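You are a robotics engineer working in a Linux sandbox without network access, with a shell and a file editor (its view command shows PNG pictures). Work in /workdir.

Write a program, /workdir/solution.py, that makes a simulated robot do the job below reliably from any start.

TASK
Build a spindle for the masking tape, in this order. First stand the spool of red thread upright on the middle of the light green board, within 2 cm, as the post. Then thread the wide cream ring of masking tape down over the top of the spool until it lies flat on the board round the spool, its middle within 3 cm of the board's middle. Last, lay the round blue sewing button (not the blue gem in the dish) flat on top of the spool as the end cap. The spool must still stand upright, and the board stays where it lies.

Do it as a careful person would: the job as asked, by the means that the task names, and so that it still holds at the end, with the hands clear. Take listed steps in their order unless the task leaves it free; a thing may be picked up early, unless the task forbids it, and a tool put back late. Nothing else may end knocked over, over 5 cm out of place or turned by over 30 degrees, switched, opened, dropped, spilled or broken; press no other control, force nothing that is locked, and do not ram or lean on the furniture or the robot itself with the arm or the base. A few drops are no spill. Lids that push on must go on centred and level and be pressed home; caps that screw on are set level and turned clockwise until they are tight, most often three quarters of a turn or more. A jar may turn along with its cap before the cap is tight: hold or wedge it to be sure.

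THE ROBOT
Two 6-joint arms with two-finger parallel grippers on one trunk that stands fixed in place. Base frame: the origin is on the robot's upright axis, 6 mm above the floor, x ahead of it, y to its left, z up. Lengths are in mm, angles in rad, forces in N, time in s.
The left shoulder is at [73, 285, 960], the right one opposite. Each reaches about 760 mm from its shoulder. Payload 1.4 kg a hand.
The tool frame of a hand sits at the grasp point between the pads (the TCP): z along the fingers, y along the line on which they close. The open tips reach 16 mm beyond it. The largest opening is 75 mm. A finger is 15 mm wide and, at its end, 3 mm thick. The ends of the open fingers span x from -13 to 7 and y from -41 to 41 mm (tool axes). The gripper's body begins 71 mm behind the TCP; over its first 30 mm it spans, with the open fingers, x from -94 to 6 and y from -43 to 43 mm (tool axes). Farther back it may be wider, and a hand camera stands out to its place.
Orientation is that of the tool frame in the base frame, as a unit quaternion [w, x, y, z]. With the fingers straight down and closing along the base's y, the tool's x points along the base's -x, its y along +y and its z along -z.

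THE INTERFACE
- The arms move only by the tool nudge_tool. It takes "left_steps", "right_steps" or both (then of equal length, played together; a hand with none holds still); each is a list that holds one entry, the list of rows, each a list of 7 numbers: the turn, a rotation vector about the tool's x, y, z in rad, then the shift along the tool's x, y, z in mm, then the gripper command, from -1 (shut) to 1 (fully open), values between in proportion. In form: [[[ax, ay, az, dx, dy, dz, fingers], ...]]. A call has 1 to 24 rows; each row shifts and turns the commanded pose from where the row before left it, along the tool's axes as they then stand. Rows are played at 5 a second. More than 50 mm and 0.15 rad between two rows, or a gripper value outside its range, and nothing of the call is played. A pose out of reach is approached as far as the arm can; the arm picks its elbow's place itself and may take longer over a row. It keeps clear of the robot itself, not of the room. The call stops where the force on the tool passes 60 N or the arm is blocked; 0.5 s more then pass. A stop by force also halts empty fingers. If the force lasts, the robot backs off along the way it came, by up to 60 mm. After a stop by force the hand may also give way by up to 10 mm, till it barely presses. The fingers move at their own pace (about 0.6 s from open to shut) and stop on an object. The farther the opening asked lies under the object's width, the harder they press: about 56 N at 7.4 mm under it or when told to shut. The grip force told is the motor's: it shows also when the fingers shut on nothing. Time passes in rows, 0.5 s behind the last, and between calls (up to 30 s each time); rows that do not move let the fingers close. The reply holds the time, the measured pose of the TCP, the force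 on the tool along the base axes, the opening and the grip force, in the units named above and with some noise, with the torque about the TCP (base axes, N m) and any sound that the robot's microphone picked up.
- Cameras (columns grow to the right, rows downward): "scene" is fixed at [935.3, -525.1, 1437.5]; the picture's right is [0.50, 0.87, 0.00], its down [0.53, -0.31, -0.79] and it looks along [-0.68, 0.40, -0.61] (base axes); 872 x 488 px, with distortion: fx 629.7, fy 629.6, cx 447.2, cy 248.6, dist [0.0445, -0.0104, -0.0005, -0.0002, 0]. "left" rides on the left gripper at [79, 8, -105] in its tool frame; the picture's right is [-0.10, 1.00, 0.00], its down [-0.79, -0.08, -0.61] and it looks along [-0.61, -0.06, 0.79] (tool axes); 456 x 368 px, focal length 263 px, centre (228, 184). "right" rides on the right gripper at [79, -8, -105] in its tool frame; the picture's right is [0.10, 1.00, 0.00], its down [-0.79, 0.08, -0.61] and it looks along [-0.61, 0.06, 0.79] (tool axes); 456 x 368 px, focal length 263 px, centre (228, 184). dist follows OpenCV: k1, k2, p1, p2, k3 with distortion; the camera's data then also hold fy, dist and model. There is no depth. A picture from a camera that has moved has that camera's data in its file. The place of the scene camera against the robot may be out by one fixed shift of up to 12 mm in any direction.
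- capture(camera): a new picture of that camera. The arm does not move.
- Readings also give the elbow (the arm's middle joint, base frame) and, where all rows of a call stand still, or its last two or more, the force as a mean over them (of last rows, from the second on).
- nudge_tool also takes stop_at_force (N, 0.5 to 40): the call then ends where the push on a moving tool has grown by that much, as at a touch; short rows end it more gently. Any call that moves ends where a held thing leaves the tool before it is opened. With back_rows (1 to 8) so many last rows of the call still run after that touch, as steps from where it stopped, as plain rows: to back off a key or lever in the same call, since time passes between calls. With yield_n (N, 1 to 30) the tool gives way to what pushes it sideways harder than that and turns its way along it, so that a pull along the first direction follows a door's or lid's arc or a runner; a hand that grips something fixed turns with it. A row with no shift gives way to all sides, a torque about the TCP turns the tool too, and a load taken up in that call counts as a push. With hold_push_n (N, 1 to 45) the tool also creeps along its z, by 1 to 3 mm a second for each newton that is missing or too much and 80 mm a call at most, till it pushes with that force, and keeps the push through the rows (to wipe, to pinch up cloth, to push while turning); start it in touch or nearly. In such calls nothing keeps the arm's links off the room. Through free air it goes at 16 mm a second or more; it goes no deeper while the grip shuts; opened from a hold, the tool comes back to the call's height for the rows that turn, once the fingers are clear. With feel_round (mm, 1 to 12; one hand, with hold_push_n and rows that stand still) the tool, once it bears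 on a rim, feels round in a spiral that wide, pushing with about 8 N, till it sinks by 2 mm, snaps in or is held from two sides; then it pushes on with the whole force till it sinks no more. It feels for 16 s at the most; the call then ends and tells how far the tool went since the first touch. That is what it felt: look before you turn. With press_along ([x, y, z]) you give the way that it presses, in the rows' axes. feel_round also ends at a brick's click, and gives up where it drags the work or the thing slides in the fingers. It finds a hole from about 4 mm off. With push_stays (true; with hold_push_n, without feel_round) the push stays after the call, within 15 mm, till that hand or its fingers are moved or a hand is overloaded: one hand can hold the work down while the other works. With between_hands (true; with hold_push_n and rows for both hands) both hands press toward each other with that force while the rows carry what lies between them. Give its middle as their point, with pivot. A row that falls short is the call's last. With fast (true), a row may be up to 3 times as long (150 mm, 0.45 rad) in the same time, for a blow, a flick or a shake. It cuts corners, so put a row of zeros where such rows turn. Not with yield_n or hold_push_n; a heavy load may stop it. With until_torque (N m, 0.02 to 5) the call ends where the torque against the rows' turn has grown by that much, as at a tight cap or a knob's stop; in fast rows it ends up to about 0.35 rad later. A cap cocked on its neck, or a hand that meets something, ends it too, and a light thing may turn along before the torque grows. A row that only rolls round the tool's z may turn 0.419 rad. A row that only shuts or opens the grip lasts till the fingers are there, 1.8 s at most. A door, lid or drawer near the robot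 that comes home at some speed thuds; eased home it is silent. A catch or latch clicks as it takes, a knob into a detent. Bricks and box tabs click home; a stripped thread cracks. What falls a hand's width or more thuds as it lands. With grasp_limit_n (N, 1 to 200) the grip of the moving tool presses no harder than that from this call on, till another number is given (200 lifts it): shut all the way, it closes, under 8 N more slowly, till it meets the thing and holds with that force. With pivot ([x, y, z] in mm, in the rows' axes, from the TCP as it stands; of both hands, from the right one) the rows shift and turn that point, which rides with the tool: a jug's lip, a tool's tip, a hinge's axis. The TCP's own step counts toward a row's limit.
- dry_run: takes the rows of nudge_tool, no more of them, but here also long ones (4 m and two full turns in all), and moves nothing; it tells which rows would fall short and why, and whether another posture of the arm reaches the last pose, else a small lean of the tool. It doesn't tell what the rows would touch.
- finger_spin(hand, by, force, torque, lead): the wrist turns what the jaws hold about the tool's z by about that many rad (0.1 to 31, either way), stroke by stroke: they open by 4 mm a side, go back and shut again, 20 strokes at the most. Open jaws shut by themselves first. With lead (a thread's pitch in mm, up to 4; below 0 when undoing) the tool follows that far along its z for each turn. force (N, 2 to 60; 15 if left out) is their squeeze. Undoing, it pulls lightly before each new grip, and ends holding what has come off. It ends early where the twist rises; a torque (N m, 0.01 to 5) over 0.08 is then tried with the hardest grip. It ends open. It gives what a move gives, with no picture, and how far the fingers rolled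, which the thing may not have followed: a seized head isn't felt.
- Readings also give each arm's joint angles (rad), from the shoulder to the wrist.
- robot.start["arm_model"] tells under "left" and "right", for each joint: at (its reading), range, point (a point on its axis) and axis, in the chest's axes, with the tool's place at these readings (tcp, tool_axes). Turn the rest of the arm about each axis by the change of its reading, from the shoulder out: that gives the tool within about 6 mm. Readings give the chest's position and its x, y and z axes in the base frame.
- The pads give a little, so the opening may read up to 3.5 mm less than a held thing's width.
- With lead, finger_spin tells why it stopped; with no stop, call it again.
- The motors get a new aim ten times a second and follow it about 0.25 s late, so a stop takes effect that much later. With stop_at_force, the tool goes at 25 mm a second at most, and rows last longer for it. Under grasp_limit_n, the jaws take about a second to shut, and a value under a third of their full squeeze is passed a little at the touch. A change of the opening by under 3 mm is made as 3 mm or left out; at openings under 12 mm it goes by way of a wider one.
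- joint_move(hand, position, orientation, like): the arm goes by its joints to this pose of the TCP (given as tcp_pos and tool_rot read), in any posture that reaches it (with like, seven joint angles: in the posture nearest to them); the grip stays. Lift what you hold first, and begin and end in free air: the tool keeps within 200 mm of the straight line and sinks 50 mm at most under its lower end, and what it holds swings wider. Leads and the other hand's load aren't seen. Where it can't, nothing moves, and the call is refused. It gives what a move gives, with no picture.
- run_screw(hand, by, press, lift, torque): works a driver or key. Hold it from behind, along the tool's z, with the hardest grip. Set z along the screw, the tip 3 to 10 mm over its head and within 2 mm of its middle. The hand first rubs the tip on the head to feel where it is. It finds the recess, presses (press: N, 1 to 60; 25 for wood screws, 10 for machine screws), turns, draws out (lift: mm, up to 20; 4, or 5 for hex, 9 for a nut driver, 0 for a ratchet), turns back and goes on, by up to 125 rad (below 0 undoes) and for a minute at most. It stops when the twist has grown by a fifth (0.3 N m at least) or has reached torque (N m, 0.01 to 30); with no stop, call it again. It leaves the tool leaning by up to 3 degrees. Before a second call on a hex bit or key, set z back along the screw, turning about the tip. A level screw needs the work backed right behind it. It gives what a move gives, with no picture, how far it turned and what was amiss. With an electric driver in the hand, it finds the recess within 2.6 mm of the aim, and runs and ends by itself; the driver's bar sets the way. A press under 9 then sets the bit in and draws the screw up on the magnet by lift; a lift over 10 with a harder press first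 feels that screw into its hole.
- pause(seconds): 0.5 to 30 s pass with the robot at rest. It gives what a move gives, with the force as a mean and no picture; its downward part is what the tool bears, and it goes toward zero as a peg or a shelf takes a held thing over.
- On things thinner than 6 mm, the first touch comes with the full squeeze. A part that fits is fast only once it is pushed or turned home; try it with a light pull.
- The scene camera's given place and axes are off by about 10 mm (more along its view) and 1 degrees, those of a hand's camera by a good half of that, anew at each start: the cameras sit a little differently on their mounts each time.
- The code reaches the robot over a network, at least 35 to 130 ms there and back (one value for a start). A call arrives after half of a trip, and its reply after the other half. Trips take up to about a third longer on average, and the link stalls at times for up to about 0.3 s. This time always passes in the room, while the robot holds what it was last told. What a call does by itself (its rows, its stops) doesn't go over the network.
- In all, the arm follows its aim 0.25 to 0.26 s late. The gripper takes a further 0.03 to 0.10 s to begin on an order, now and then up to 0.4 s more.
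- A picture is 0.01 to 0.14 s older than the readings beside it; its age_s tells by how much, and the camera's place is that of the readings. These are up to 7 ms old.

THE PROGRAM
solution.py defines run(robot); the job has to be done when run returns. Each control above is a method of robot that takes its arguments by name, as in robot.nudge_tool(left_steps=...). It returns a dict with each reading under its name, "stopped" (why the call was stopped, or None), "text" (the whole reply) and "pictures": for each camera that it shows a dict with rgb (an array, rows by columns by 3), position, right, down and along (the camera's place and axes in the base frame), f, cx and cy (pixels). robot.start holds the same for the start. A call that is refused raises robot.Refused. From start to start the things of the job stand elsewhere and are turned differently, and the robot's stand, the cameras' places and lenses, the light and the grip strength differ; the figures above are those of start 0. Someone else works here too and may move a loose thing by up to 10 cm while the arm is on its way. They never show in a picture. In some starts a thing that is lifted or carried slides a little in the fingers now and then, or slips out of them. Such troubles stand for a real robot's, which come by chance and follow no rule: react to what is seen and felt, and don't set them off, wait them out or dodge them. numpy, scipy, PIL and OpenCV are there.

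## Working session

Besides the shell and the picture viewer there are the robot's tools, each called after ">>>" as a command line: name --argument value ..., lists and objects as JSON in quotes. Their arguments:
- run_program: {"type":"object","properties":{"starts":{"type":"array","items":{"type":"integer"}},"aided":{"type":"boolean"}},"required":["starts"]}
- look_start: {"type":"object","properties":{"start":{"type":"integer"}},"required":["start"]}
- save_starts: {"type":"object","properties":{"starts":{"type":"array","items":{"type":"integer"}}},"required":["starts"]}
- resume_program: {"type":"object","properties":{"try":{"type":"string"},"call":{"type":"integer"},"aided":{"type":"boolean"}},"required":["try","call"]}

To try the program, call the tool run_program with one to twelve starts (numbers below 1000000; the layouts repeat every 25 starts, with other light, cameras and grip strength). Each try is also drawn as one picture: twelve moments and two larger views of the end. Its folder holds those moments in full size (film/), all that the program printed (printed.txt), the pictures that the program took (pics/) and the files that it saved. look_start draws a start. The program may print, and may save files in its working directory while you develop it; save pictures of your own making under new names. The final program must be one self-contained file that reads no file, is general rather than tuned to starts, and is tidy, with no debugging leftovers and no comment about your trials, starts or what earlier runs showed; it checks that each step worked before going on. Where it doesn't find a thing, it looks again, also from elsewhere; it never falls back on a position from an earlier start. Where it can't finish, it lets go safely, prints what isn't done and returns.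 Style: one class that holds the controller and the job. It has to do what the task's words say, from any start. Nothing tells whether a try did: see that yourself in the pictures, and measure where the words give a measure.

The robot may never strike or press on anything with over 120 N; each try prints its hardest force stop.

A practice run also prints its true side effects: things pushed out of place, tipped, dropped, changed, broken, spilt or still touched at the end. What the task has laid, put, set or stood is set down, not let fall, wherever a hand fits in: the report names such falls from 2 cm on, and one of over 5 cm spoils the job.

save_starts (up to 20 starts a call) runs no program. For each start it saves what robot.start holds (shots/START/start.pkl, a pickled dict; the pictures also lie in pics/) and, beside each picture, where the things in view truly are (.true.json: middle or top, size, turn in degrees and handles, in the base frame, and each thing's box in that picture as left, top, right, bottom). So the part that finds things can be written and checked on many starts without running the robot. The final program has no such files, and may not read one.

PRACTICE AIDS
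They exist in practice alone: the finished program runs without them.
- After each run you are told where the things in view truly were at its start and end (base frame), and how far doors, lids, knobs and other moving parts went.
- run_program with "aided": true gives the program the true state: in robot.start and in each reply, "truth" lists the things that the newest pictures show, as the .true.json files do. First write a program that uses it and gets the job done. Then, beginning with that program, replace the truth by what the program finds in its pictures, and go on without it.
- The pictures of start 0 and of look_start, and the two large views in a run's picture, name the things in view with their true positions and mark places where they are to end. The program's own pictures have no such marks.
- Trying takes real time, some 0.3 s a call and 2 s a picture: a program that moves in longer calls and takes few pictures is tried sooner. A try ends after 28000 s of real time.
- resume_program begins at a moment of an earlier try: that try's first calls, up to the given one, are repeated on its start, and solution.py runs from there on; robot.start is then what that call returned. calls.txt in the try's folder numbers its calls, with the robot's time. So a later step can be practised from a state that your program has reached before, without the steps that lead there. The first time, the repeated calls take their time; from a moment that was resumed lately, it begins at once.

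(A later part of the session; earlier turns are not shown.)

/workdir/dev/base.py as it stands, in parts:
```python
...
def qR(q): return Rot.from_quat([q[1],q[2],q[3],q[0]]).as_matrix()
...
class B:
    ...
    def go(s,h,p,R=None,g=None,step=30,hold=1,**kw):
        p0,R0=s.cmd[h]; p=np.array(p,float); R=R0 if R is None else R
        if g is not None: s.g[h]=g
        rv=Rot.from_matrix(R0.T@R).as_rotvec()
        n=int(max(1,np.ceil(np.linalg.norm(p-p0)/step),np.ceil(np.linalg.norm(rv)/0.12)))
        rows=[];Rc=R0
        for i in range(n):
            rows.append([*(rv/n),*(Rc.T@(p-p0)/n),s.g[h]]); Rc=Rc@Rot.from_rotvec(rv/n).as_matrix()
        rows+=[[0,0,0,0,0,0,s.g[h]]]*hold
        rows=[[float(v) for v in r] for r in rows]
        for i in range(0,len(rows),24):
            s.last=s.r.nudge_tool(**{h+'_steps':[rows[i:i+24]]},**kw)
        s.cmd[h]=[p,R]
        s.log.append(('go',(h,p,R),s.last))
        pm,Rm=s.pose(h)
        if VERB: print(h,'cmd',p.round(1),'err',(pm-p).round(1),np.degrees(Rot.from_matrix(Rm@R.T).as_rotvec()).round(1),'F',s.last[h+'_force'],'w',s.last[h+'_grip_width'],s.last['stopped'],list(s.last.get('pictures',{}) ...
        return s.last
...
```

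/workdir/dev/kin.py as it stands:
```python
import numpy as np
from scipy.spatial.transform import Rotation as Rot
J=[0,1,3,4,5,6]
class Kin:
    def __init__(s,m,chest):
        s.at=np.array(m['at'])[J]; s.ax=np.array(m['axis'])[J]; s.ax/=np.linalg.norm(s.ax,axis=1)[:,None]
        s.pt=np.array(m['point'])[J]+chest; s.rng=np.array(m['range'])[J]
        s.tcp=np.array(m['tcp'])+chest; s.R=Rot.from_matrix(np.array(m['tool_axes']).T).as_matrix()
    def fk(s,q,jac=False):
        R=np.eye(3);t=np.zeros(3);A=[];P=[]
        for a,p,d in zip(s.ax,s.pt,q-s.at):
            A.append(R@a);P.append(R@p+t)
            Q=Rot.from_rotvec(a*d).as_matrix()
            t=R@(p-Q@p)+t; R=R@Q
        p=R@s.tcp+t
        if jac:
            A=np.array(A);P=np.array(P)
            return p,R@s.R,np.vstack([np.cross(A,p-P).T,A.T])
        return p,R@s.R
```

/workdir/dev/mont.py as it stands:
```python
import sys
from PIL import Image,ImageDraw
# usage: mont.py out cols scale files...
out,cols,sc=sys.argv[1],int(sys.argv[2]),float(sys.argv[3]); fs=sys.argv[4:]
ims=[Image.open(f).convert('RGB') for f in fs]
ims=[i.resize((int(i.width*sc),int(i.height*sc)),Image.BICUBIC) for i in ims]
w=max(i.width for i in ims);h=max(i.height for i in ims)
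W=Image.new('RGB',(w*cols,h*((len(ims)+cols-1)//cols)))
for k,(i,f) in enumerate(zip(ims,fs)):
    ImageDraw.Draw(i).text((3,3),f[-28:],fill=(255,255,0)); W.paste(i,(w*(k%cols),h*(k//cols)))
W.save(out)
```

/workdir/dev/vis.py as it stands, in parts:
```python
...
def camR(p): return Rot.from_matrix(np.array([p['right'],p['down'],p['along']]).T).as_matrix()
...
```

```bash
cd /workdir; cat >> dev/kin.py <<'E'
def ik(K,p,R,q):
    q=q.copy()
    for i in range(30):
        p1,R1,Jm=K.fk(q,True); e=np.r_[p-p1,200*Rot.from_matrix(R@R1.T).as_rotvec()]
        Jm[3:]*=200
        if np.abs(e).max()<1e-3: break
        q+=np.clip(np.linalg.solve(Jm.T@Jm+1e-1*np.eye(6),Jm.T@e),-.3,.3)
    return q
E
cat > dev/an3.py <<'E'
import sys,pickle; sys.path.insert(0,'dev')
from kin import *; from base import qR
np.set_printoptions(suppress=True,precision=1,linewidth=200)
L=pickle.load(open(sys.argv[1]+'/log.pkl','rb')); st=L[0][2]
G=[(a,r) for k,a,r in L if k=='go' and a[0]=='left'][3:]
K=Kin(st['arm_model']['left'],np.array(st['chest position']))
for i,(a,r) in enumerate(G):
    q=np.array(r['left_joint angles'])[J]; qc=ik(K,a[1],a[2],q)
    if i<18 or (i>=61 and i<108) or i==121: print(a[1],np.array(r['left_tcp_pos']),'dq',((q-qc)*1000).round())
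E
python3 dev/an3.py runs/004_start0; cd runs/004_start0/pics; ls *.png | tr '\n' ' '; python3 ../../../dev/mont.py /tmp/a.png 3 1.3 $(ls *_right.png | tail -6)
```

```text
[400. 250. 890.] [401.7 251.1 887.5] dq [ -3.  15. -11.   3.  -2.  -7.]
[400. 250. 880.] [401.5 251.2 881.1] dq [ -5.   4. -10.   8.   0.  -7.]
[400. 250. 860.] [401.8 250.9 866. ] dq [ -3. -10. -11.  13.   0.  -5.]
[400. 250. 863.] [401.1 250.6 866. ] dq [-3. -6. -5.  4.  0. -5.]
[400. 250. 866.] [399.4 251.  866.8] dq [-3. -2.  2.  0.  0. -5.]
[400. 250. 869.] [398.4 251.4 867. ] dq [-3.  2.  8. -4.  0. -5.]
[400. 250. 872.] [398.3 251.5 868.3] dq [-3.  5.  9. -7.  0. -5.]
[400. 250. 875.] [397.9 251.4 870.4] dq [-3.  9.  9. -6.  0. -5.]
[400. 250. 878.] [397.  251.6 871.2] dq [ -3.  11.  13. -10.   0.  -5.]
[400. 250. 881.] [397.1 251.3 874.2] dq [ -3.  12.  13. -10.   0.  -5.]
[400. 250. 878.] [397.3 251.2 873.9] dq [-3.  9.  6. -1.  0. -5.]
[400. 250. 875.] [398.9 251.3 873.5] dq [-3.  5. -1.  3.  0. -5.]
[400. 250. 872.] [401.4 250.9 873. ] dq [-3.  1. -6.  4.  0. -5.]
[400. 250. 869.] [402.5 250.8 872.1] dq [ -3.  -2. -12.   7.   0.  -5.]
[400. 250. 866.] [402.  251.2 869.8] dq [ -3.  -6. -10.   7.   0.  -5.]
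[400. 250. 863.] [402.8 250.6 867.8] dq [ -1.  -8. -10.   6.   0.  -5.]
[400. 250. 860.] [402.1 251.  864.8] dq [-3. -9. -9.  6.  0. -5.]
[400. 250. 863.] [401.9 250.5 865. ] dq [-1. -5. -3. -3.  0. -5.]
[620. 250. 890.] [618.7 248.1 895.2] dq [  4. -15.  11.  -1.   0.  -5.]
[620. 250. 880.] [621.3 248.  888.2] dq [  4.  -6. -16.  12.   0.  -3.]
[620. 250. 860.] [619.  249.3 866.7] dq [  2. -16.   4.   5.   0.  -3.]
[620. 250. 863.] [618.9 249.4 867. ] dq [  2. -14.  12.  -3.   0.  -3.]
[620. 250. 866.] [618.2 249.5 867. ] dq [  2. -11.  17.  -6.   0.  -5.]
[620. 250. 869.] [618.7 249.2 870. ] dq [ 2. -9. 13. -6.  0. -3.]
[620. 250. 872.] [619.6 249.4 874.6] dq [ 2. -6.  3. -2.  0. -3.]
[620. 250. 875.] [620.7 249.8 877.5] dq [ 2. -4.  1. -2.  0. -5.]
[620. 250. 878.] [620.4 249.9 879.3] dq [ 0. -4.  5. -5.  0. -5.]
[620. 250. 881.] [619.  249.8 879. ] dq [ 0. -3. 12. -9.  0. -5.]
[620. 250. 878.] [619.  249.7 879. ] dq [ 2. -4.  3.  2.  0. -5.]
[620. 250. 875.] [619.  249.6 878.7] dq [ 2. -4. -6. 12.  0. -3.]
[620. 250. 872.] [620.3 249.4 877.4] dq [ 2. -6. -5.  9.  0. -3.]
[620. 250. 869.] [621.  249.7 876.6] dq [  2.  -9. -12.  12.   0.  -5.]
[620. 250. 866.] [621.7 249.3 875.2] dq [  2. -10. -16.  15.   0.  -3.]
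[620. 250. 863.] [620.9 249.2 871.9] dq [  2. -13. -11.  13.   0.  -3.]
[620. 250. 860.] [620.5 249.  869.2] dq [  2. -13.  -9.  12.   0.  -3.]
[620. 250. 863.] [620.6 249.4 869.6] dq [  2. -13.  -1.   2.   0.  -3.]
[620. 250. 866.] [619.7 248.9 869.4] dq [  4. -10.   6.  -3.   0.  -3.]
[620. 250. 869.] [620.  249.6 871.8] dq [ 2. -8.  2. -2.  0. -3.]
[620. 250. 872.] [619.5 250.1 871.9] dq [ 0. -5. 10. -9.  0. -5.]
[620. 250. 875.] [621.5 249.9 877.9] dq [ 0. -3. -6.  0.  0. -5.]
[620. 250. 878.] [620.8 250.  877.9] dq [ 0. -1.  3. -7.  0. -5.]
[620. 250. 881.] [619. 250. 878.] dq [ 0.  0.  8. -7.  0. -5.]
[621.5 250.  881. ] [621.1 249.6 882.7] dq [ 1. -7.  6. -5.  0. -5.]
[623. 250. 881.] [622.5 249.8 883.5] dq [  3. -11.  11.  -7.   1.  -2.]
[624.5 250.  881. ] [625.3 249.6 884.3] dq [ 1. -9.  4. -5.  1. -4.]
[626. 250. 881.] [626.1 248.9 884.7] dq [  3. -11.   7.  -5.   1.  -2.]
[627.5 250.  881. ] [627.2 249.2 884.2] dq [  2. -14.  16. -11.   1.  -4.]
[629. 250. 881.] [628.7 249.  885.1] dq [  4. -13.  11.  -7.   1.  -2.]
[627.5 250.  881. ] [628.8 249.3 885.5] dq [ 2. -7. -4. -0.  1. -4.]
[626. 250. 881.] [626.8 248.8 882.3] dq [  3.   3. -10.   5.   1.  -2.]
[624.5 250.  881. ] [625.1 248.9 879.4] dq [  3.  11. -15.   9.   1.  -2.]
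[623. 250. 881.] [622.  249.6 874.9] dq [  1.  17. -14.  12.   1.  -4.]
[621.5 250.  881. ] [620.1 249.3 873.6] dq [  3.  21. -17.  16.   0.  -3.]
[620. 250. 881.] [618.7 249.6 873.9] dq [  2.  20. -14.  15.   0.  -3.]
[621.5 250.  881. ] [618.7 249.6 873.7] dq [ 3. 13. -1.  9.  0. -3.]
[623. 250. 881.] [622.4 249.2 879.2] dq [ 3.  5. -5.  5.  1. -2.]
[624.5 250.  881. ] [622.4 249.5 879.2] dq [ 1. -3.  9. -1.  1. -4.]
[626. 250. 881.] [626.  249.6 884.6] dq [  1. -10.   6.  -4.   1.  -4.]
[627.5 250.  881. ] [627.9 249.6 886. ] dq [  2. -11.   2.  -2.   1.  -4.]
[629. 250. 881.] [629.6 249.  885.4] dq [ 2. -8.  3. -4.  1. -4.]
[629.  251.5 881. ] [629.9 250.  886. ] dq [ 3. -5. -5.  3.  3. -1.]
[629. 253. 881.] [630.3 252.3 886.2] dq [ 3. -4. -7.  3.  2. -1.]
[629.  254.5 881. ] [630.5 253.3 886.2] dq [ 3. -4. -8.  4.  4.  2.]
[629. 256. 881.] [630.5 253.4 886.3] dq [ 6. -5. -9.  4.  5.  4.]
[629.  257.5 881. ] [630.5 255.1 886.3] dq [  6.  -5. -10.   5.   5.   4.]
[629. 259. 881.] [629.6 257.5 885. ] dq [ 3. -2. -8.  6.  4.  2.]
000_left.png 000_right.png 000_scene.png 003_right.png 004_scene.png 006_right.png 008_right.png 011_right.png 013_right.png 014_left.png 016_right.png 
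```

View /tmp/a.png

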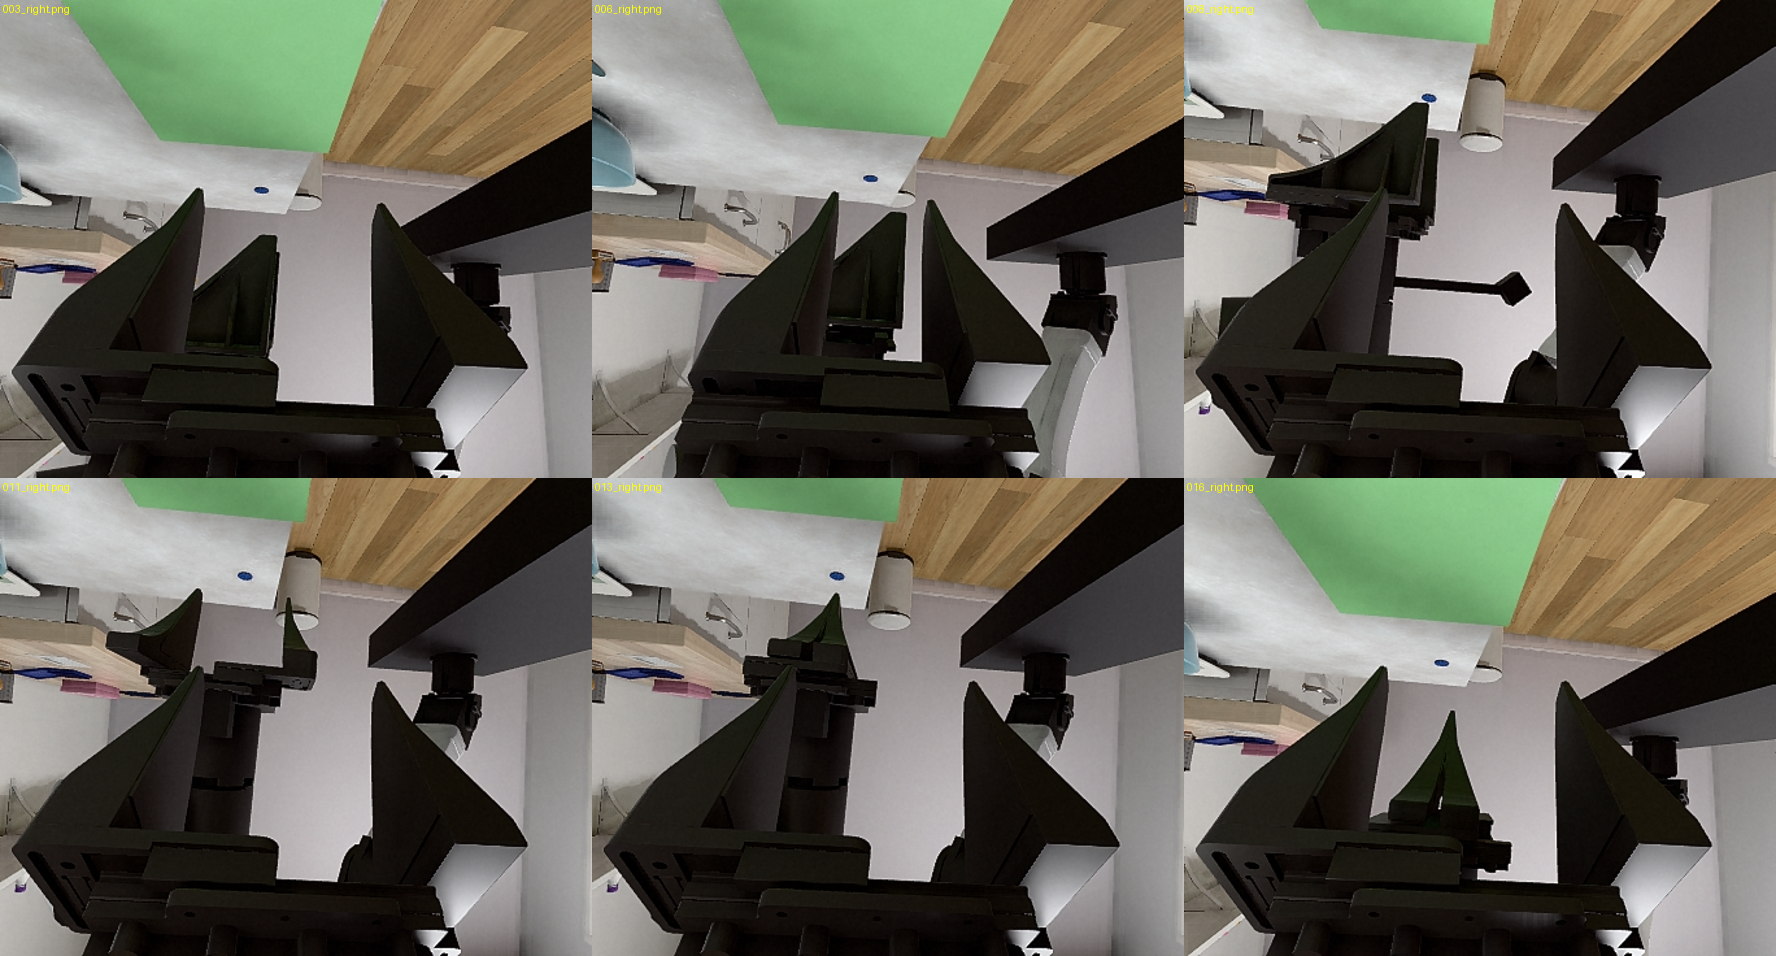

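```bash
cd /workdir; cat > dev/an4.py <<'E'
import sys,pickle; sys.path.insert(0,'dev')
from vis import *; from base import qR
L=pickle.load(open('runs/004_start0/log.pkl','rb'))
outs=[]
for k,a,r in L:
    if k=='go': last=r
    if k=='cap' and a[0]=='right' and len(outs)<3:
        pic=r['pictures']['right']; p=np.array(last['left_tcp_pos']); R=qR(last['left_tool_rot'])
        xs=np.arange(-110,110,.35); zs=np.arange(-130,40,.35); X,Z=np.meshgrid(xs,zs)
        y=-40 if len(outs)<2 else 0
        P=p+X[...,None]*R[:,0]+Z[...,None]*R[:,2]+y*R[:,1]
        C=(P-pic['position'])@camR(pic); u=C[...,0]/C[...,2]*pic['f']+pic['cx']-.5; v=C[...,1]/C[...,2]*pic['f']+pic['cy']-.5
        im=cv2.remap(pic['rgb'],u.astype(np.float32),v.astype(np.float32),cv2.INTER_CUBIC)
        im=(255*(im/255.)**.5).astype(np.uint8)
        for g in range(-130,111,10):
            i=int((g+110)/.35); j=int((g+130)/.35)
            if 0<=i<im.shape[1]: im[::3,i]=(255,0,0) if g==0 else (0,150,255)
            if 0<=j<im.shape[0]: im[j,::3]=(255,0,0) if g==0 else (0,150,255)
        outs.append(im)
cv2.imwrite('/tmp/a.png',np.hstack(outs[1:])[...,::-1])
E
python3 dev/an4.py
```

```text
(no output)
```

View /tmp/a.png

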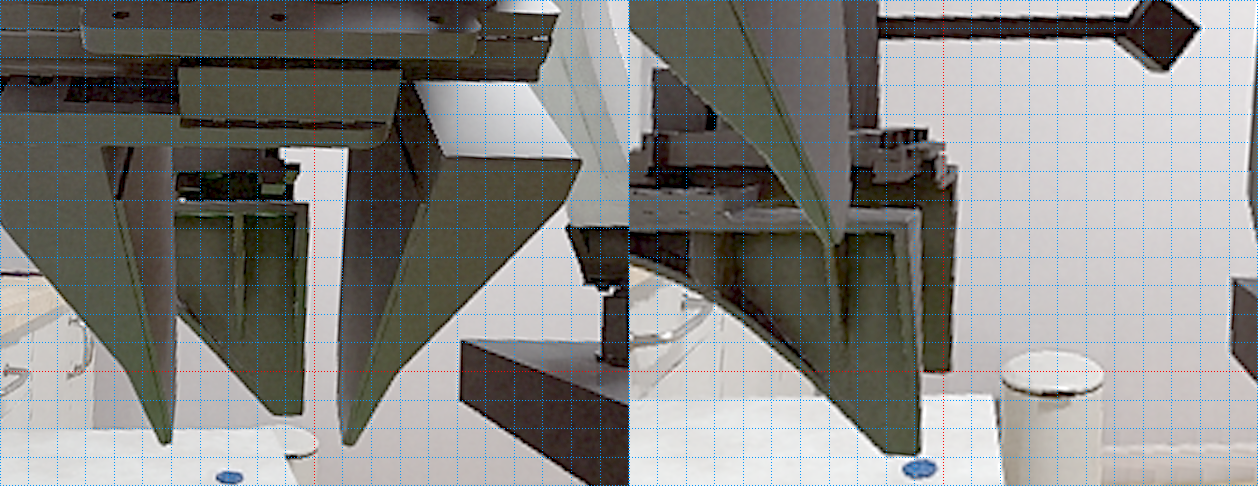

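```bash
cd /workdir; cat > dev/an5.py <<'E'
import sys,pickle,json; sys.path.insert(0,'dev')
from vis import *
np.set_printoptions(suppress=True,precision=2,linewidth=200)
rows=[]
for s in range(15):
    st=pickle.load(open(f'shots/{s}/start.pkl','rb')); pic=st['pictures']['scene']
    T={t['name']:t for t in json.load(open(f'shots/{s}/pics/000_scene.true.json'))['things']}
    tiles=[]
    for n,w in(('thread spool',24),('button',12),('masking tape',60)):
        b=T[n]['box']; cx,cy=(b[0]+b[2])//2,(b[1]+b[3])//2
        im=cv2.copyMakeBorder(pic['rgb'],80,80,80,80,cv2.BORDER_CONSTANT)[cy+80-w:cy+80+w,cx+80-w:cx+80+w]
        tiles.append(cv2.resize(im,(120,120),interpolation=cv2.INTER_NEAREST))
    rows.append(np.vstack(tiles))
cv2.imwrite('/tmp/a.png',np.hstack(rows)[...,::-1])
E
python3 dev/an5.py
```

```text
(no output)
```

View /tmp/a.png

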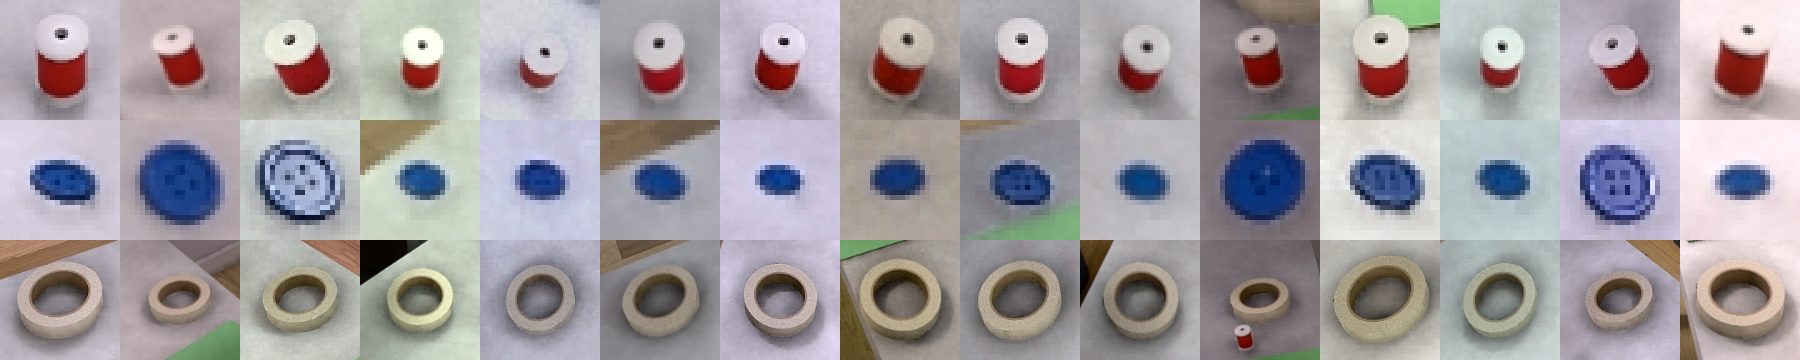

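```bash
cd /workdir; cat > dev/an6.py <<'E'
import sys,pickle,json; sys.path.insert(0,'dev')
from vis import *
np.set_printoptions(suppress=True,precision=2,linewidth=220)
def lc(c): c=c+4; return np.array([np.log(c[...,0]/c[...,2]),np.log(c[...,1]/np.sqrt(c[...,0]*c[...,2]))])
def white(f):
    s=f[::4,::4].reshape(-1,3); l=s.mean(1); ok=(l>70)&(s.max(1)<250); a,b=lc(s[ok])
    H,xe,ye=np.histogram2d(a,b,bins=[60,60],range=[[-.3,.3],[-.3,.3]],weights=l[ok]**2); H=ndi.gaussian_filter(H,1.2)
    i,j=np.unravel_index(H.argmax(),H.shape); n=(abs(a-xe[i]-.005)<.035)&(abs(b-ye[j]-.005)<.025)
    return np.median(s[ok][n],0)
for s in range(15):
    st=pickle.load(open(f'shots/{s}/start.pkl','rb')); pic=st['pictures']['scene']
    T={t['name']:t for t in json.load(open(f'shots/{s}/pics/000_scene.true.json'))['things']}
    f=cv2.GaussianBlur(pic['rgb'].astype(np.float32),(0,0),.8); w=white(f); g=f/w*w.mean()
    def at(n,fx,fy): b=T[n]['box']; return g[int(b[1]+fy*(b[3]-b[1])),int(b[0]+fx*(b[2]-b[0]))]
    b=T['masking tape']['box']; sub=g[max(0,b[1]):b[3],b[0]:b[2]].reshape(-1,3); a,gg=lc(sub); m=(a>.1)&(a<.45)&(sub.mean(1)>.65*np.percentile(sub.mean(1),90))
    print(s,w.round(),'tape',np.percentile(a[m],[20,50,80]),np.percentile(gg[m],[20,80]),round(np.median(sub[m])/w.mean(),2),'hole',lc(at('masking tape',.5,.5)),'btn',lc(at('button',.5,.5)),'red',lc(at('thread spool',.5,.68)),'brd',lc(at('small green backdrop board',.5,.5)))
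E
python3 dev/an6.py
```

```text
0 [191. 185. 197.] tape [0.14 0.15 0.19] [0.02 0.03] 0.89 hole [0.03 0.01] btn [-1.58  0.15] red [ 2.13 -0.72] brd [0.03 0.41]
1 [150. 136. 140.] tape [0.15 0.16 0.18] [0.04 0.06] 1.04 hole [0.   0.01] btn [-1.56  0.11] red [ 2.08 -0.69] brd [-0.05  0.39]
2 [179. 181. 175.] tape [0.16 0.17 0.21] [0.04 0.06] 0.87 hole [0. 0.] btn [-0.28 -0.06] red [ 1.68 -0.88] brd [0.02 0.43]
3 [199. 209. 192.] tape [0.14 0.16 0.18] [0.03 0.04] 0.93 hole [0.03 0.  ] btn [-1.65  0.17] red [ 1.97 -0.7 ] brd [0.07 0.37]
4 [179. 179. 196.] tape [0.16 0.17 0.18] [0.03 0.04] 0.81 hole [ 0.04 -0.01] btn [-1.66  0.1 ] red [ 0.26 -0.07] brd [-0.    0.35]
5 [158. 157. 163.] tape [0.18 0.2  0.21] [0.03 0.04] 0.84 hole [0.03 0.  ] btn [-1.98  0.3 ] red [ 1.25 -0.77] brd [0.07 0.42]
6 [198. 191. 212.] tape [0.16 0.17 0.2 ] [0.03 0.04] 0.86 hole [0.02 0.  ] btn [-1.86  0.29] red [ 2.92 -0.54] brd [0.03 0.4 ]
7 [176. 170. 165.] tape [0.18 0.2  0.23] [0.04 0.06] 0.9 hole [0.1  0.01] btn [-1.63  0.07] red [ 2.79 -0.43] brd [-0.01  0.43]
8 [160. 159. 165.] tape [0.2  0.21 0.23] [0.05 0.06] 0.94 hole [0.07 0.  ] btn [-1.18  0.01] red [ 1.7  -1.08] brd [0.04 0.37]
9 [187. 186. 189.] tape [0.16 0.18 0.2 ] [0.03 0.04] 0.78 hole [0.02 0.  ] btn [-2.48  0.64] red [ 0.72 -0.34] brd [0.03 0.44]
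10 [136. 126. 132.] tape [0.2  0.22 0.25] [0.05 0.07] 0.96 hole [ 0.04 -0.02] btn [-2.29  0.35] red [ 3.17 -0.65] brd [0.07 0.51]
11 [204. 202. 196.] tape [0.19 0.2  0.21] [0.05 0.06] 0.74 hole [0.08 0.  ] btn [-1.   -0.08] red [ 1.81 -0.82] brd [0.04 0.46]
12 [176. 187. 186.] tape [0.15 0.16 0.19] [0.03 0.04] 0.85 hole [ 0.03 -0.01] btn [-1.87  0.33] red [ 1.13 -0.59] brd [0.   0.39]
13 [169. 161. 175.] tape [0.16 0.19 0.22] [0.03 0.04] 0.87 hole [0.03 0.  ] btn [-0.52 -0.11] red [ 1.97 -0.87] brd [0.01 0.4 ]
14 [227. 211. 212.] tape [0.14 0.15 0.18] [0.02 0.03] 0.88 hole [ 0.03 -0.  ] btn [-1.43  0.14] red [ 1.94 -0.49] brd [0.03 0.39]
```

```bash
cd /workdir; cat > dev/an7.py <<'E'
import sys,pickle,json; sys.path.insert(0,'dev')
exec(open('dev/an6.py').read().split('for s in range')[0])
for d in ['runs/003_start1','runs/003_start4','runs/003_start6','runs/003_start9']:
    L=pickle.load(open(d+'/log.pkl','rb'))
    for h in('left','right'):
        W=np.array([white(cv2.GaussianBlur(r['pictures'][h]['rgb'].astype(np.float32),(0,0),.8)) for k,a,r in L if k=='cap' and a[0]==h])
        a,b=lc(W); print(d,h,'warm',np.percentile(a,[0,25,50,75,100]),'green',np.percentile(b,[0,25,50,75,100]),'lum',W.mean(1).min().round(),W.mean(1).max().round())
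E
python3 dev/an7.py
```

```text
runs/003_start1 left warm [-0.1  -0.09 -0.09 -0.09 -0.08] green [-0.01 -0.   -0.   -0.    0.  ] lum 146.0 196.0
runs/003_start1 right warm [-0.07 -0.06 -0.06 -0.06 -0.05] green [-0.01 -0.01 -0.01 -0.01 -0.01] lum 132.0 186.0
runs/003_start4 left warm [-0.12 -0.12 -0.1  -0.1  -0.09] green [-0.04 -0.03 -0.03 -0.03 -0.02] lum 119.0 226.0
runs/003_start4 right warm [-0.1  -0.09 -0.08 -0.08 -0.04] green [0.02 0.03 0.03 0.03 0.03] lum 186.0 243.0
runs/003_start6 left warm [-0.07 -0.07 -0.07 -0.06 -0.06] green [-0.06 -0.06 -0.06 -0.06 -0.05] lum 190.0 221.0
runs/003_start6 right warm [-0.08 -0.07 -0.07 -0.07 -0.07] green [-0.04 -0.03 -0.03 -0.03 -0.03] lum 182.0 210.0
runs/003_start9 left warm [-0.01 -0.01 -0.01 -0.01 -0.01] green [-0. -0.  0.  0.  0.] lum 148.0 196.0
runs/003_start9 right warm [0.03 0.03 0.03 0.03 0.04] green [-0.02 -0.02 -0.01 -0.01 -0.01] lum 173.0 214.0
```

```bash
cd /workdir; cat > dev/part_head.py <<'E'
"""Builds a spindle on the green board: thread spool, masking tape ring, button.

Lengths are in mm and angles in rad. The pose of a thing is that of the middle of its underside.
"""
from types import SimpleNamespace

import cv2
import numpy as np
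from scipy import ndimage
from scipy.optimize import least_squares

UP = np.array([0.0, 0.0, 1.0])
LEVEL = np.eye(3)
FINGERS_DOWN = np.diag([-1.0, 1.0, -1.0])
JOINTS = [0, 1, 3, 4, 5, 6]                 # the readings that belong to real joints
FULL_OPENING = 75.0
TIP = np.array([6.0, 0.0, 16.0])            # the fingertips' corner on the camera's side, tool frame

HEIGHT = {"board": 4.0, "spool": 43.0, "tape": 25.0, "button": 3.5}
RADIUS = {"spool": 14.0, "tape": 56.0, "button": 10.75}
BOARD_HALF = np.array([150.0, 85.0])
THREAD_RADIUS, FLANGE = 13.0, 3.0
CORE_RADIUS, HOLE_RADIUS = 41.0, 38.0


def turn(vector):
    """The rotation matrix of a rotation vector."""
    return cv2.Rodrigues(np.asarray(vector, float))[0]


def turn_vector(matrix):
    """The rotation vector of a rotation matrix."""
    skew = (matrix - matrix.T)[[2, 0, 1], [1, 2, 0]] / 2
    sine = np.linalg.norm(skew)
    return skew * np.arctan2(sine, (np.trace(matrix) - 1) / 2) / max(sine, 1e-12)


def turn_onto(a, b):
    """The smallest rotation that takes the unit vector a to the unit vector b."""
    axis = np.cross(a, b)
    sine = np.linalg.norm(axis)
    return turn(axis * np.arctan2(sine, a @ b) / max(sine, 1e-12))


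def circles(radius, *heights):
    """Points on level circles round the z axis."""
    angle = np.linspace(0, 2 * np.pi, 72, endpoint=False)
    return np.vstack([np.c_[radius * np.cos(angle), radius * np.sin(angle), np.full(72, h)] for h in heights])


def ramp(value, low, high):
    """0 at low, 1 at high, straight in between."""
    return np.clip((value - low) / (high - low), 0, 1)


def apart(a, b):
    """The level distance between two points."""
    return float(np.hypot(a[0] - b[0], a[1] - b[1]))


class Spindle:
    """The controller of both arms and the job that they do."""

    def __init__(self, robot):
        self.robot = robot
        self.reading = robot.start
        self.arms = [self.make_arm(name) for name in ("right", "left")]
        self.white = {}                     # camera -> colour of the grey table
        self.scene_fix = (LEVEL, np.zeros(3))
        self.table = None                   # height of the table top
        self.things = {}                    # kind -> latest sighting

    # ------------------------------------------------------------------ arm model

    def make_arm(self, name):
        start = self.robot.start
        model, picture = start["arm_model"][name], start["pictures"][name]
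        origin, chest = np.array(start["chest position"]), np.array(start["chest axes"])
        axes = np.array(model["axis"])[JOINTS] @ chest
        limits = np.array(model["range"])[JOINTS].T
        arm = SimpleNamespace(
            name=name, zero=np.array(model["at"])[JOINTS], axes=axes / np.linalg.norm(axes, axis=1)[:, None],
            points=origin + np.array(model["point"])[JOINTS] @ chest,
            tcp=origin + np.array(model["tcp"]) @ chest, frame=self.square(np.array(model["tool_axes"]) @ chest),
            low=limits[0] + 0.04, high=limits[1] - 0.04,
            errors=np.zeros(18), calibrated=False, opening=FULL_OPENING, held=None)
        arm.low[2] = 0.33                   # the elbow never goes straight
        arm.command = self.joints(arm)
        arm.lens = arm.frame.T @ (np.array(picture["position"]) - start[name + "_tcp_pos"])
        arm.sight = arm.frame.T @ self.square([picture[k] for k in ("right", "down", "along")])
        return arm

    @staticmethod
    def square(axes):
        """The rotation matrix nearest to the one with these columns."""
        u, _, v = np.linalg.svd(np.array(axes, float).T)
        return u @ v

    def joints(self, arm):
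        return np.array(self.reading[arm.name + "_joint angles"], float)[JOINTS]

    @staticmethod
    def forward(arm, q):
        """Tool position, tool axes and Jacobian of the nominal arm."""
        rot, shift, axes, points = np.eye(3), np.zeros(3), [], []
        for axis, point, angle in zip(arm.axes, arm.points, q - arm.zero):
            axes.append(rot @ axis)
            points.append(rot @ point + shift)
            rot = rot @ turn(axis * angle)
            shift = points[-1] - rot @ point
        tcp = rot @ arm.tcp + shift
        return tcp, rot @ arm.frame, np.c_[np.cross(axes, tcp - np.array(points)), axes].T

    def actual(self, arm, q, errors=None):
        """As forward, for the real arm: with its joint offsets, its sag and the shift of its base."""
        errors = arm.errors if errors is None else errors
        sag = self.forward(arm, q)[2][2] / 500 * np.r_[0, errors[6:9], 0, 0]
        tcp, rot, jacobian = self.forward(arm, q + errors[:6] - sag)
        return tcp + errors[9:12], rot, jacobian

    def state(self, arm):
        """The joint readings, and the fine part of the position reading that their rounding loses."""
        q = self.joints(arm)
        return q, np.array(self.reading[arm.name + "_tcp_pos"]) - self.forward(arm, q)[0]

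    def tool(self, arm):
        q, rest = self.state(arm)
        tcp, rot, _ = self.actual(arm, q)
        return tcp + rest, rot

    def lens_pose(self, arm, state, errors):
        tcp, rot, _ = self.actual(arm, state[0], errors)
        return tcp + state[1] + rot @ (arm.lens + errors[12:15]), rot @ turn(errors[15:18]) @ arm.sight

E
cat > dev/part_vision.py <<'E'
    # ------------------------------------------------------------------ pictures

    def look(self, arm=None, picture=None):
        """A view from an arm's camera, or from the scene camera."""
        camera = arm.name if arm else "scene"
        picture = picture or self.robot.capture(camera=camera)["pictures"][camera]
        rgb = np.asarray(picture["rgb"], np.float32)
        focal, centre = picture["f"], np.array([picture["cx"], picture["cy"]]) - 0.5
        if "dist" in picture:
            given, wanted = (np.array([[focal, 0, centre[0]], [0, fy, centre[1]], [0, 0, 1]])
                             for fy in (picture["fy"], focal))
            rgb = cv2.undistort(rgb, given, np.array(picture["dist"], float), None, wanted)
        view = SimpleNamespace(arm=arm, focal=focal, centre=centre, rgb=cv2.GaussianBlur(rgb, (0, 0), 0.6))
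        if arm:
            view.state = self.state(arm)
            view.eye, view.rot = self.lens_pose(arm, view.state, arm.errors)
        else:
            rot, shift = self.scene_fix
            view.eye = rot @ picture["position"] + shift
            view.rot = rot @ self.square([picture[k] for k in ("right", "down", "along")])
        smooth = cv2.GaussianBlur(rgb, (0, 0), 0.9) + 4
        view.grey = self.commonest_grey(smooth)
        white = self.white.get(camera, view.grey)
        view.like = self.colour_classes(smooth * (white.mean() / white))
        return view

    @staticmethod
    def tints(rgb):
        """How warm and how green colours are, whatever their brightness."""
        red, green, blue = np.moveaxis(np.log(rgb), -1, 0)
        return red - blue, green - (red + blue) / 2

    def commonest_grey(self, rgb):
        pixels = rgb[::3, ::3].reshape(-1, 3)
        warm, green = self.tints(pixels)
        weight = pixels.mean(1) ** 2 * (pixels.max(1) < 254)
        count, edges, _ = np.histogram2d(warm, green, 60, [[-0.3, 0.3]] * 2, weights=weight)
        i, j = np.unravel_index(ndimage.gaussian_filter(count, 1.2).argmax(), count.shape)
        weight *= (abs(warm - edges[i] - 0.005) < 0.035) & (abs(green - edges[j] - 0.005) < 0.025)
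        return (weight @ pixels + 1) / (weight.sum() + 1)

    def colour_classes(self, rgb):
        """For each kind of thing, and for the black robot, how well each pixel's colour suits it (0 to 1)."""
        red, green, blue = np.moveaxis(rgb, -1, 0)
        warm, greenness = self.tints(rgb)
        top = rgb.max(2)
        light = top / np.percentile(top[::4, ::4], 88)
        colourful = top - rgb.min(2)
        return {
            "board": ramp(greenness, 0.12, 0.24) * ramp(abs(warm), 0.55, 0.35) * ramp(light, 0.25, 0.4),
            "spool": ramp(np.log(red / np.maximum(green, blue)), 0.45, 0.85) * ramp(red - green, 15, 35),
            "button": ramp(-warm, 0.12, 0.3) * ramp(np.log(blue / green), 0.08, 0.2) * ramp(blue - red, 14, 34),
            "tape": (ramp(warm, 0.06, 0.13) * ramp(warm, 0.52, 0.36) * ramp(abs(greenness - 0.05), 0.16, 0.1)
                     * ramp(light, 0.25, 0.38)),
            "robot": ramp(light, 0.45, 0.3) * ramp(colourful, 30, 18)}

    @staticmethod
    def project(view, points):
        local = (points - view.eye) @ view.rot
        return view.focal * local[..., :2] / np.maximum(local[..., 2:], 1.0) + view.centre

    @staticmethod
    def cast(view, pixels, height):
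        """Where the rays through pixels meet a level plane."""
        flat = (np.asarray(pixels, float) - view.centre) / view.focal
        rays = np.concatenate([flat, np.ones_like(flat[..., :1])], -1) @ view.rot.T
        return view.eye + rays * (height - view.eye[2]) / np.minimum(rays[..., 2:], -1e-3)

    @staticmethod
    def sample(image, pixels):
        pixels = pixels.astype(np.float32)
        return cv2.remap(image, pixels[..., 0], pixels[..., 1], cv2.INTER_LINEAR, borderMode=cv2.BORDER_REPLICATE)

    @staticmethod
    def in_frame(view, pixels, margin=4):
        return np.all((pixels > margin) & (pixels < np.array(view.rgb.shape[1::-1]) - 1 - margin), -1)

    # ------------------------------------------------------------------ outlines

    @staticmethod
    def shape(kind, eye):
        """Points whose hull is a thing's coloured part, and points whose hull is cut out of it.

        All in the thing's frame, as seen from eye.
        """
        height = HEIGHT[kind]
        if kind == "board":
            return np.c_[BOARD_HALF * [[1, 1], [-1, 1], [-1, -1], [1, -1]], np.full(4, height)], None
        if kind == "button":
            return circles(RADIUS[kind], 0.4, height - 0.4), None
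        if kind == "tape":
            return circles(RADIUS[kind], 0, height), circles(CORE_RADIUS, height)
        thread = circles(THREAD_RADIUS, FLANGE, height - FLANGE)
        if FLANGE < eye[2] < height - FLANGE:
            return thread, None
        return thread, circles(RADIUS[kind], *((0, FLANGE) if eye[2] < FLANGE else (height - FLANGE, height)))

    def rim(self, view, points, position, rot):
        """Evenly spread points along the hull of points in the picture, their normals, and the hull."""
        pixels = self.project(view, position + points @ rot.T)
        order = cv2.convexHull(pixels.astype(np.float32), returnPoints=False).ravel()
        ring = np.r_[order, order[0]]
        edges = np.diff(pixels[ring], axis=0)
        lengths = np.linalg.norm(edges, axis=1) + 1e-9
        ends = np.cumsum(lengths)
        count = int(np.clip(ends[-1] / 1.5, 24, 240))
        spots = (np.arange(count) + 0.5) * ends[-1] / count
        k = np.searchsorted(ends, spots)
        share = ((ends[k] - spots) / lengths[k])[:, None]
        normals = np.c_[edges[k, 1], -edges[k, 0]] / lengths[k, None]
        return share * points[ring[k]] + (1 - share) * points[ring[k + 1]], normals, pixels[order].astype(np.float32)

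    def outline(self, view, kind, position, rot):
        """Points on the outline of a thing's coloured part (its own frame) and their outward pixel normals."""
        solid, cut = self.shape(kind, rot.T @ (view.eye - position))
        points, normals, hull = self.rim(view, solid, position, rot)
        if cut is None:
            return points, normals
        cut_points, cut_normals, cut_hull = self.rim(view, cut, position, rot)

        def depth_in(polygon, some):
            return np.array([cv2.pointPolygonTest(polygon, (float(u), float(v)), True)
                             for u, v in self.project(view, position + some @ rot.T)])

        outer, inner = depth_in(cut_hull, points) < -1, depth_in(hull, cut_points) > 1
        return np.r_[points[outer], cut_points[inner]], np.r_[normals[outer], -cut_normals[inner]]

    def edges(self, view, kind, pixels, normals, span):
        """Along each normal: the distance to the edge of the thing's colour, and whether there is one."""
        def profile(image, start, steps):
            return self.sample(image, pixels[:, None] + (start[:, None] + steps)[..., None] * normals[:, None])

        steps = np.arange(-span - 3, span + 3.1, 0.5)
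        like = profile(view.like[kind], np.zeros(len(pixels)), steps)
        drop = ndimage.correlate1d(like, np.r_[np.ones(5), np.zeros(3), -np.ones(5)] / 5, mode="nearest")[:, 6:-6]
        best = np.argmax(drop * (1 - 0.35 * abs(steps[6:-6]) / span), 1)
        distance, found = steps[6:-6][best], drop[np.arange(len(best)), best] > 0.35
        for _ in range(2):
            colours = profile(view.rgb, distance, np.arange(-2.5, 2.6, 0.5))
            contrast = colours[:, :2].mean(1) - colours[:, -2:].mean(1)
            inside = np.einsum("nkc,nc->nk", colours - colours[:, -2:].mean(1)[:, None], contrast)
            inside = np.clip(inside / (np.sum(contrast ** 2, 1)[:, None] + 1), 0, 1)
            distance = distance + 0.5 * inside.sum(1) - 2.75
        found &= profile(view.like["robot"], distance, np.array([3.0, 4.5, 6.0])).min(1) < 0.5
        return distance, found & self.in_frame(view, pixels + distance[:, None] * normals)

    def fit(self, view, kind, position, rot, spread, span=8, axes=LEVEL):
        """Fits a thing's outline to a view.

        spread says how far the thing may be shifted along axes and turned about them from the given pose.
        The result's score is the share of its unhidden outline that lies on edges of the right colour.
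        """
        prior = np.diag(1 / np.maximum(spread, 1e-6) ** 2)
        change, information = np.zeros(6), prior

        def pose():
            return position + axes @ change[:3], turn(axes @ change[3:]) @ rot

        for reach in (span, span, span / 2, span / 4, 2, 2, 2):
            reach = max(2, round(reach))
            points, normals = self.outline(view, kind, *pose())
            if len(points) < 8:
                return None
            pixels = self.project(view, pose()[0] + points @ pose()[1].T)
            distance, found = self.edges(view, kind, pixels, normals, reach)
            if found.sum() < 8:
                return None
            targets = (pixels + distance[:, None] * normals)[found]
            for _ in range(3):
                levers = points[found] @ pose()[1].T
                local = (pose()[0] + levers - view.eye) @ view.rot
                miss = np.sum((targets - self.project(view, pose()[0] + levers)) * normals[found], 1)
                slope = np.c_[normals[found], -np.sum(normals[found] * local[:, :2], 1) / local[:, 2]]
                slope = (slope * view.focal / local[:, 2:]) @ view.rot.T
                jacobian = np.c_[slope @ axes, np.cross(levers, slope) @ axes]
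                weight = 200 / max(len(miss), 40) / (1 + (4 * miss / reach) ** 2)
                information = prior + jacobian.T @ (weight[:, None] * jacobian)
                change = change + np.linalg.solve(information, jacobian.T @ (weight * miss) - prior @ change)
        hidden = self.sample(view.like["robot"], pixels[:, None] + np.c_[[-3.0, 3.0]] * normals[:, None]).max(1) > 0.5
        hits = found & (abs(distance) < 1.2)
        shown = hits | (self.in_frame(view, pixels) & ~hidden)
        return SimpleNamespace(position=pose()[0], rot=pose()[1], information=information,
                               score=hits.sum() / max(shown.sum(), 1), share=hits.mean())

    def fingertips(self, view):
        """The pixels of the two open fingertips and their places in the tool frame, or None."""
        arm = view.arm
        width = self.reading[arm.name + "_grip_width"]
        tips = TIP + np.outer([-1, 1], [0, width / 2 + 1.5, 0])
        tcp, rot = self.tool(arm)
        grey = view.rgb.max(2)
        pixels = []
        for tip in tips:
            guess, behind = self.project(view, tcp + np.array([tip, tip + [-4, 0, -12]]) @ rot.T)
            ahead = (guess - behind) / np.linalg.norm(guess - behind)
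            across, along = np.meshgrid(np.arange(-36, 36, 0.25), np.arange(-45, 36, 0.25))
            grid = guess + along[..., None] * ahead + across[..., None] * [-ahead[1], ahead[0]]
            patch = self.sample(grey, grid)
            finger, ground = np.percentile(patch[:20], 10), np.median(patch[-120:])
            labels = ndimage.label(patch < (finger + ground) / 2)[0]
            body = labels == np.bincount(labels[0], weights=labels[0] > 0).argmax()
            end = along[body].max()
            cap = body & (along > end - 2.5)
            if ground < 2 * finger or end > 33 or np.ptp(across[cap]) > 12:
                return None
            pixels.append(grid[cap].mean(0) + (end - along[cap].mean()) * ahead)
        return np.array(pixels), tips

E
cat > dev/t1.py <<'E'
import sys,pickle,json,types; sys.path.insert(0,'dev')
exec(open('dev/part_head.py').read()+open('dev/part_vision.py').read())
np.set_printoptions(suppress=True,precision=2,linewidth=220)
def mk(st): return Spindle(types.SimpleNamespace(start=st))
def draw(S,view,kind,f,im=None,sc=2,col=(255,0,255)):
    if im is None: im=cv2.resize(view.rgb.clip(0,255).astype(np.uint8),None,fx=sc,fy=sc,interpolation=cv2.INTER_CUBIC)
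    pts,n=S.outline(view,kind,f.position,f.rot); px=(S.project(view,f.position+pts@f.rot.T)+.5)*sc
    for u,v in px.astype(int):
        if 0<=u<im.shape[1] and 0<=v<im.shape[0]: im[v,u]=col
    return im
E
cat > dev/t2.py <<'E'
exec(open('dev/t1.py').read())
import time
data=[]
for d in ['runs/002_start0','runs/003_start1','runs/003_start4','runs/003_start6','runs/003_start9']:
    L=pickle.load(open(d+'/log.pkl','rb')); st=L[0][2]; S=mk(st); T={t['name']:t for t in st['truth']}; b=T['small green backdrop board']
    bp=np.array(b['centre'])-[0,0,2]; bR=turn([0,0,np.radians(b['yaw'])])
    for arm in S.arms:
        obs=[];tips=[];views=[]
        for k,a,r in L:
            if k=='go': S.reading=r
            if k=='cap' and a[0]==arm.name:
                v=S.look(arm,r['pictures'][arm.name]); S.white.setdefault(arm.name,v.grey)
                f=S.fit(v,'board',bp,bR,np.array([40,40,40,.1,.1,.1]),span=40)
                t=S.fingertips(v)
                if t: tips.append(t[0])
                views.append((v.state,r['pictures'][arm.name],S.reading))
                if f and f.score>.8 and f.share>.3:
                    obs.append((v.state,v.rot.T@(f.position-v.eye),v.rot.T@f.rot,f.information))
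        tips=np.array(tips); print(d,arm.name,len(obs),len(tips),len(views),np.median(tips,0).ravel(),(np.percentile(tips,85,0)-np.percentile(tips,15,0)).ravel(),v.focal)
        data.append((d,arm.name,obs,np.median(tips,0),views))
pickle.dump(data,open('/tmp/cal.pkl','wb'))
E
python3 dev/t2.py
```

```text
runs/002_start0 right 18 18 18 [153.23 144.53 292.54 156.01] [0.04 0.11 0.06 0.01] 262.7
runs/002_start0 left 19 19 19 [146.93 158.46 291.25 145.28] [0.1  0.26 0.07 0.25] 262.7
runs/003_start1 right 13 21 22 [147.63 148.44 294.41 160.74] [0.07 0.02 0.05 0.01] 262.7
runs/003_start1 left 12 16 17 [141.47 168.14 301.41 153.88] [0.04 0.18 0.04 0.01] 262.7
runs/003_start4 right 12 20 22 [160.81 133.1  310.11 146.71] [0.1  0.02 0.05 0.25] 262.7
runs/003_start4 left 12 17 17 [155.76 163.99 298.34 153.68] [0.05 0.26 0.09 0.24] 262.7
runs/003_start6 right 21 18 22 [150.84 145.64 295.27 158.61] [0.31 0.34 0.07 0.25] 262.7
runs/003_start6 left 14 17 17 [155.19 158.78 299.59 146.78] [0.07 0.26 0.03 0.01] 262.7
runs/003_start9 right 12 20 22 [144.06 132.23 301.74 147.12] [0.08 0.06 0.05 0.01] 262.7
runs/003_start9 left 12 15 17 [156.72 177.5  302.42 164.88] [0.11 0.26 0.12 0.24] 262.7
```

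```bash
cd /workdir; cat > dev/t3.py <<'E'
exec(open('dev/t1.py').read())
data=pickle.load(open('/tmp/cal.pkl','rb'))
SP=np.r_[[.025]*6,[.01]*3,[3]*3,[5]*3,[.008]*3]
for d,name,obs,tips,views in data:
    st=pickle.load(open(d+'/log.pkl','rb'))[0][2]; S=mk(st); arm=[a for a in S.arms if a.name==name][0]
    b={t['name']:t for t in st['truth']}['small green backdrop board']
    bp=np.array(b['centre'])-[0,0,2]; bR=turn([0,0,np.radians(b['yaw'])])
    T3=TIP+np.outer([-1,1],[0,39,0])
    def raw(e):
        out=[]
        for state,p,R,info in obs:
            eye,rot=S.lens_pose(arm,state,e)
            out.append(np.r_[eye+rot@p-bp,turn_vector(rot@R@(turn([0,0,e[18]])@bR).T)])
        return np.array(out)
    W=[np.linalg.cholesky(np.linalg.inv(np.linalg.inv(o[3])+np.diag(np.r_[[.7]*3,[.002]*3]**2))).T for o in obs]
    def res(e):
        loc=(T3-arm.lens-e[12:15])@(turn(e[15:18])@arm.sight); px=262.7*loc[:,:2]/loc[:,2:]+[227.5,183.5]
        return np.r_[np.concatenate([w@r for w,r in zip(W,raw(e))]),(px-tips).ravel()/.2,e[:18]/SP,e[18]/.005]
    r=least_squares(res,np.zeros(19),x_scale=np.r_[SP,.01],loss='soft_l1'); e=r.x; R=raw(e)
    print(d[-7:],name[0],'dq',np.degrees(e[:6]).round(1),'sag',np.degrees(e[6:9]).round(1),'sh',e[9:12].round(1),'mt',e[12:15].round(1),np.degrees(e[15:18]).round(1),'res',np.percentile(abs(R[:,:3]),75,0).round(1),np.degrees(np.percentile(abs(R[:,3:]),75,0)).round(2))
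E
python3 dev/t3.py
```

```text
_start0 r dq [-0.9 -0.3  1.   0.7 -1.5 -1.7] sag [0.1 0.2 0.3] sh [6.1 0.4 0.5] mt [ 1.5  3.7 -7. ] [0.3 0.2 0.2] res [0.9 0.9 0.5] [0.2  0.21 0.21]
_start0 l dq [-0.8 -1.   1.2  0.2 -0.6  1.9] sag [0.4 0.2 0.2] sh [ 3.8 -1.4  0.4] mt [-1.6  4.5 -1.2] [-0.1  0.1  0.3] res [0.8 1.  0.6] [0.47 0.15 0.35]
_start1 r dq [-1.1  1.6 -3.2  4.6  0.   0.5] sag [0.1 1.8 0.8] sh [6.  3.5 0.7] mt [-0.1  3.5  1. ] [-0.3 -0.  -0.1] res [1.3 1.6 0.9] [0.11 0.31 0.31]
_start1 l dq [-0.1  0.4  0.2  0.4 -0.2 -1.3] sag [-0.   0.6  0.7] sh [ 4.2 -0.4  4.3] mt [-5.2  2.6 13.1] [-0.2  0.3  0.4] res [1.3 1.1 1.4] [0.35 1.05 0.35]
_start4 r dq [-0.3  4.8 -7.3  7.3  0.1 -2.3] sag [-0.   0.8  2.4] sh [ 7.1 -3.5  2.6] mt [-9.2 -3.1 -2. ] [-0.1 -0.  -0.2] res [2.5 0.8 0.6] [0.22 0.32 0.31]
_start4 l dq [0.1 0.5 0.1 1.8 1.5 3.1] sag [0.1 0.4 0.2] sh [ 7.6 -0.7  3.1] mt [ 3.   0.  -0.6] [ 0.2  0.2 -0.6] res [0.9 0.7 0.4] [0.15 0.18 0.13]
_start6 r dq [-0.1  0.3 -0.4 -0.4  0.9  4. ] sag [-0.1  0.2  0.3] sh [-2.2  0.6 -0.4] mt [-0.6  1.  -2.2] [-0.5  0.2 -0.7] res [1.8 1.2 1.3] [0.28 0.21 0.25]
_start6 l dq [ 0.  -2.3  3.1 -3.   0.7 -2. ] sag [0.4 1.8 0.3] sh [ 2.1 -2.4  1.3] mt [1.9 0.7 0.7] [ 0.3 -1.1  0. ] res [2.1 3.2 1.9] [0.48 0.32 0.32]
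_start9 r dq [-0.5  3.1 -4.9  4.9 -0.5 -3. ] sag [ 0.3 -0.2  0.1] sh [0.1 0.2 0.4] mt [-11.1   2.5   5.1] [-0.3  0.1 -0.5] res [1.9 1.4 1.3] [0.14 0.28 0.09]
_start9 l dq [-0.2  0.9 -0.2  1.  -0.3  1. ] sag [-0.1  0.3  0.3] sh [5.3 0.  5.3] mt [ 6.3 -0.7  5.8] [-0.3  0.3  0.3] res [1.7 1.2 0.6] [0.17 0.33 0.19]
```

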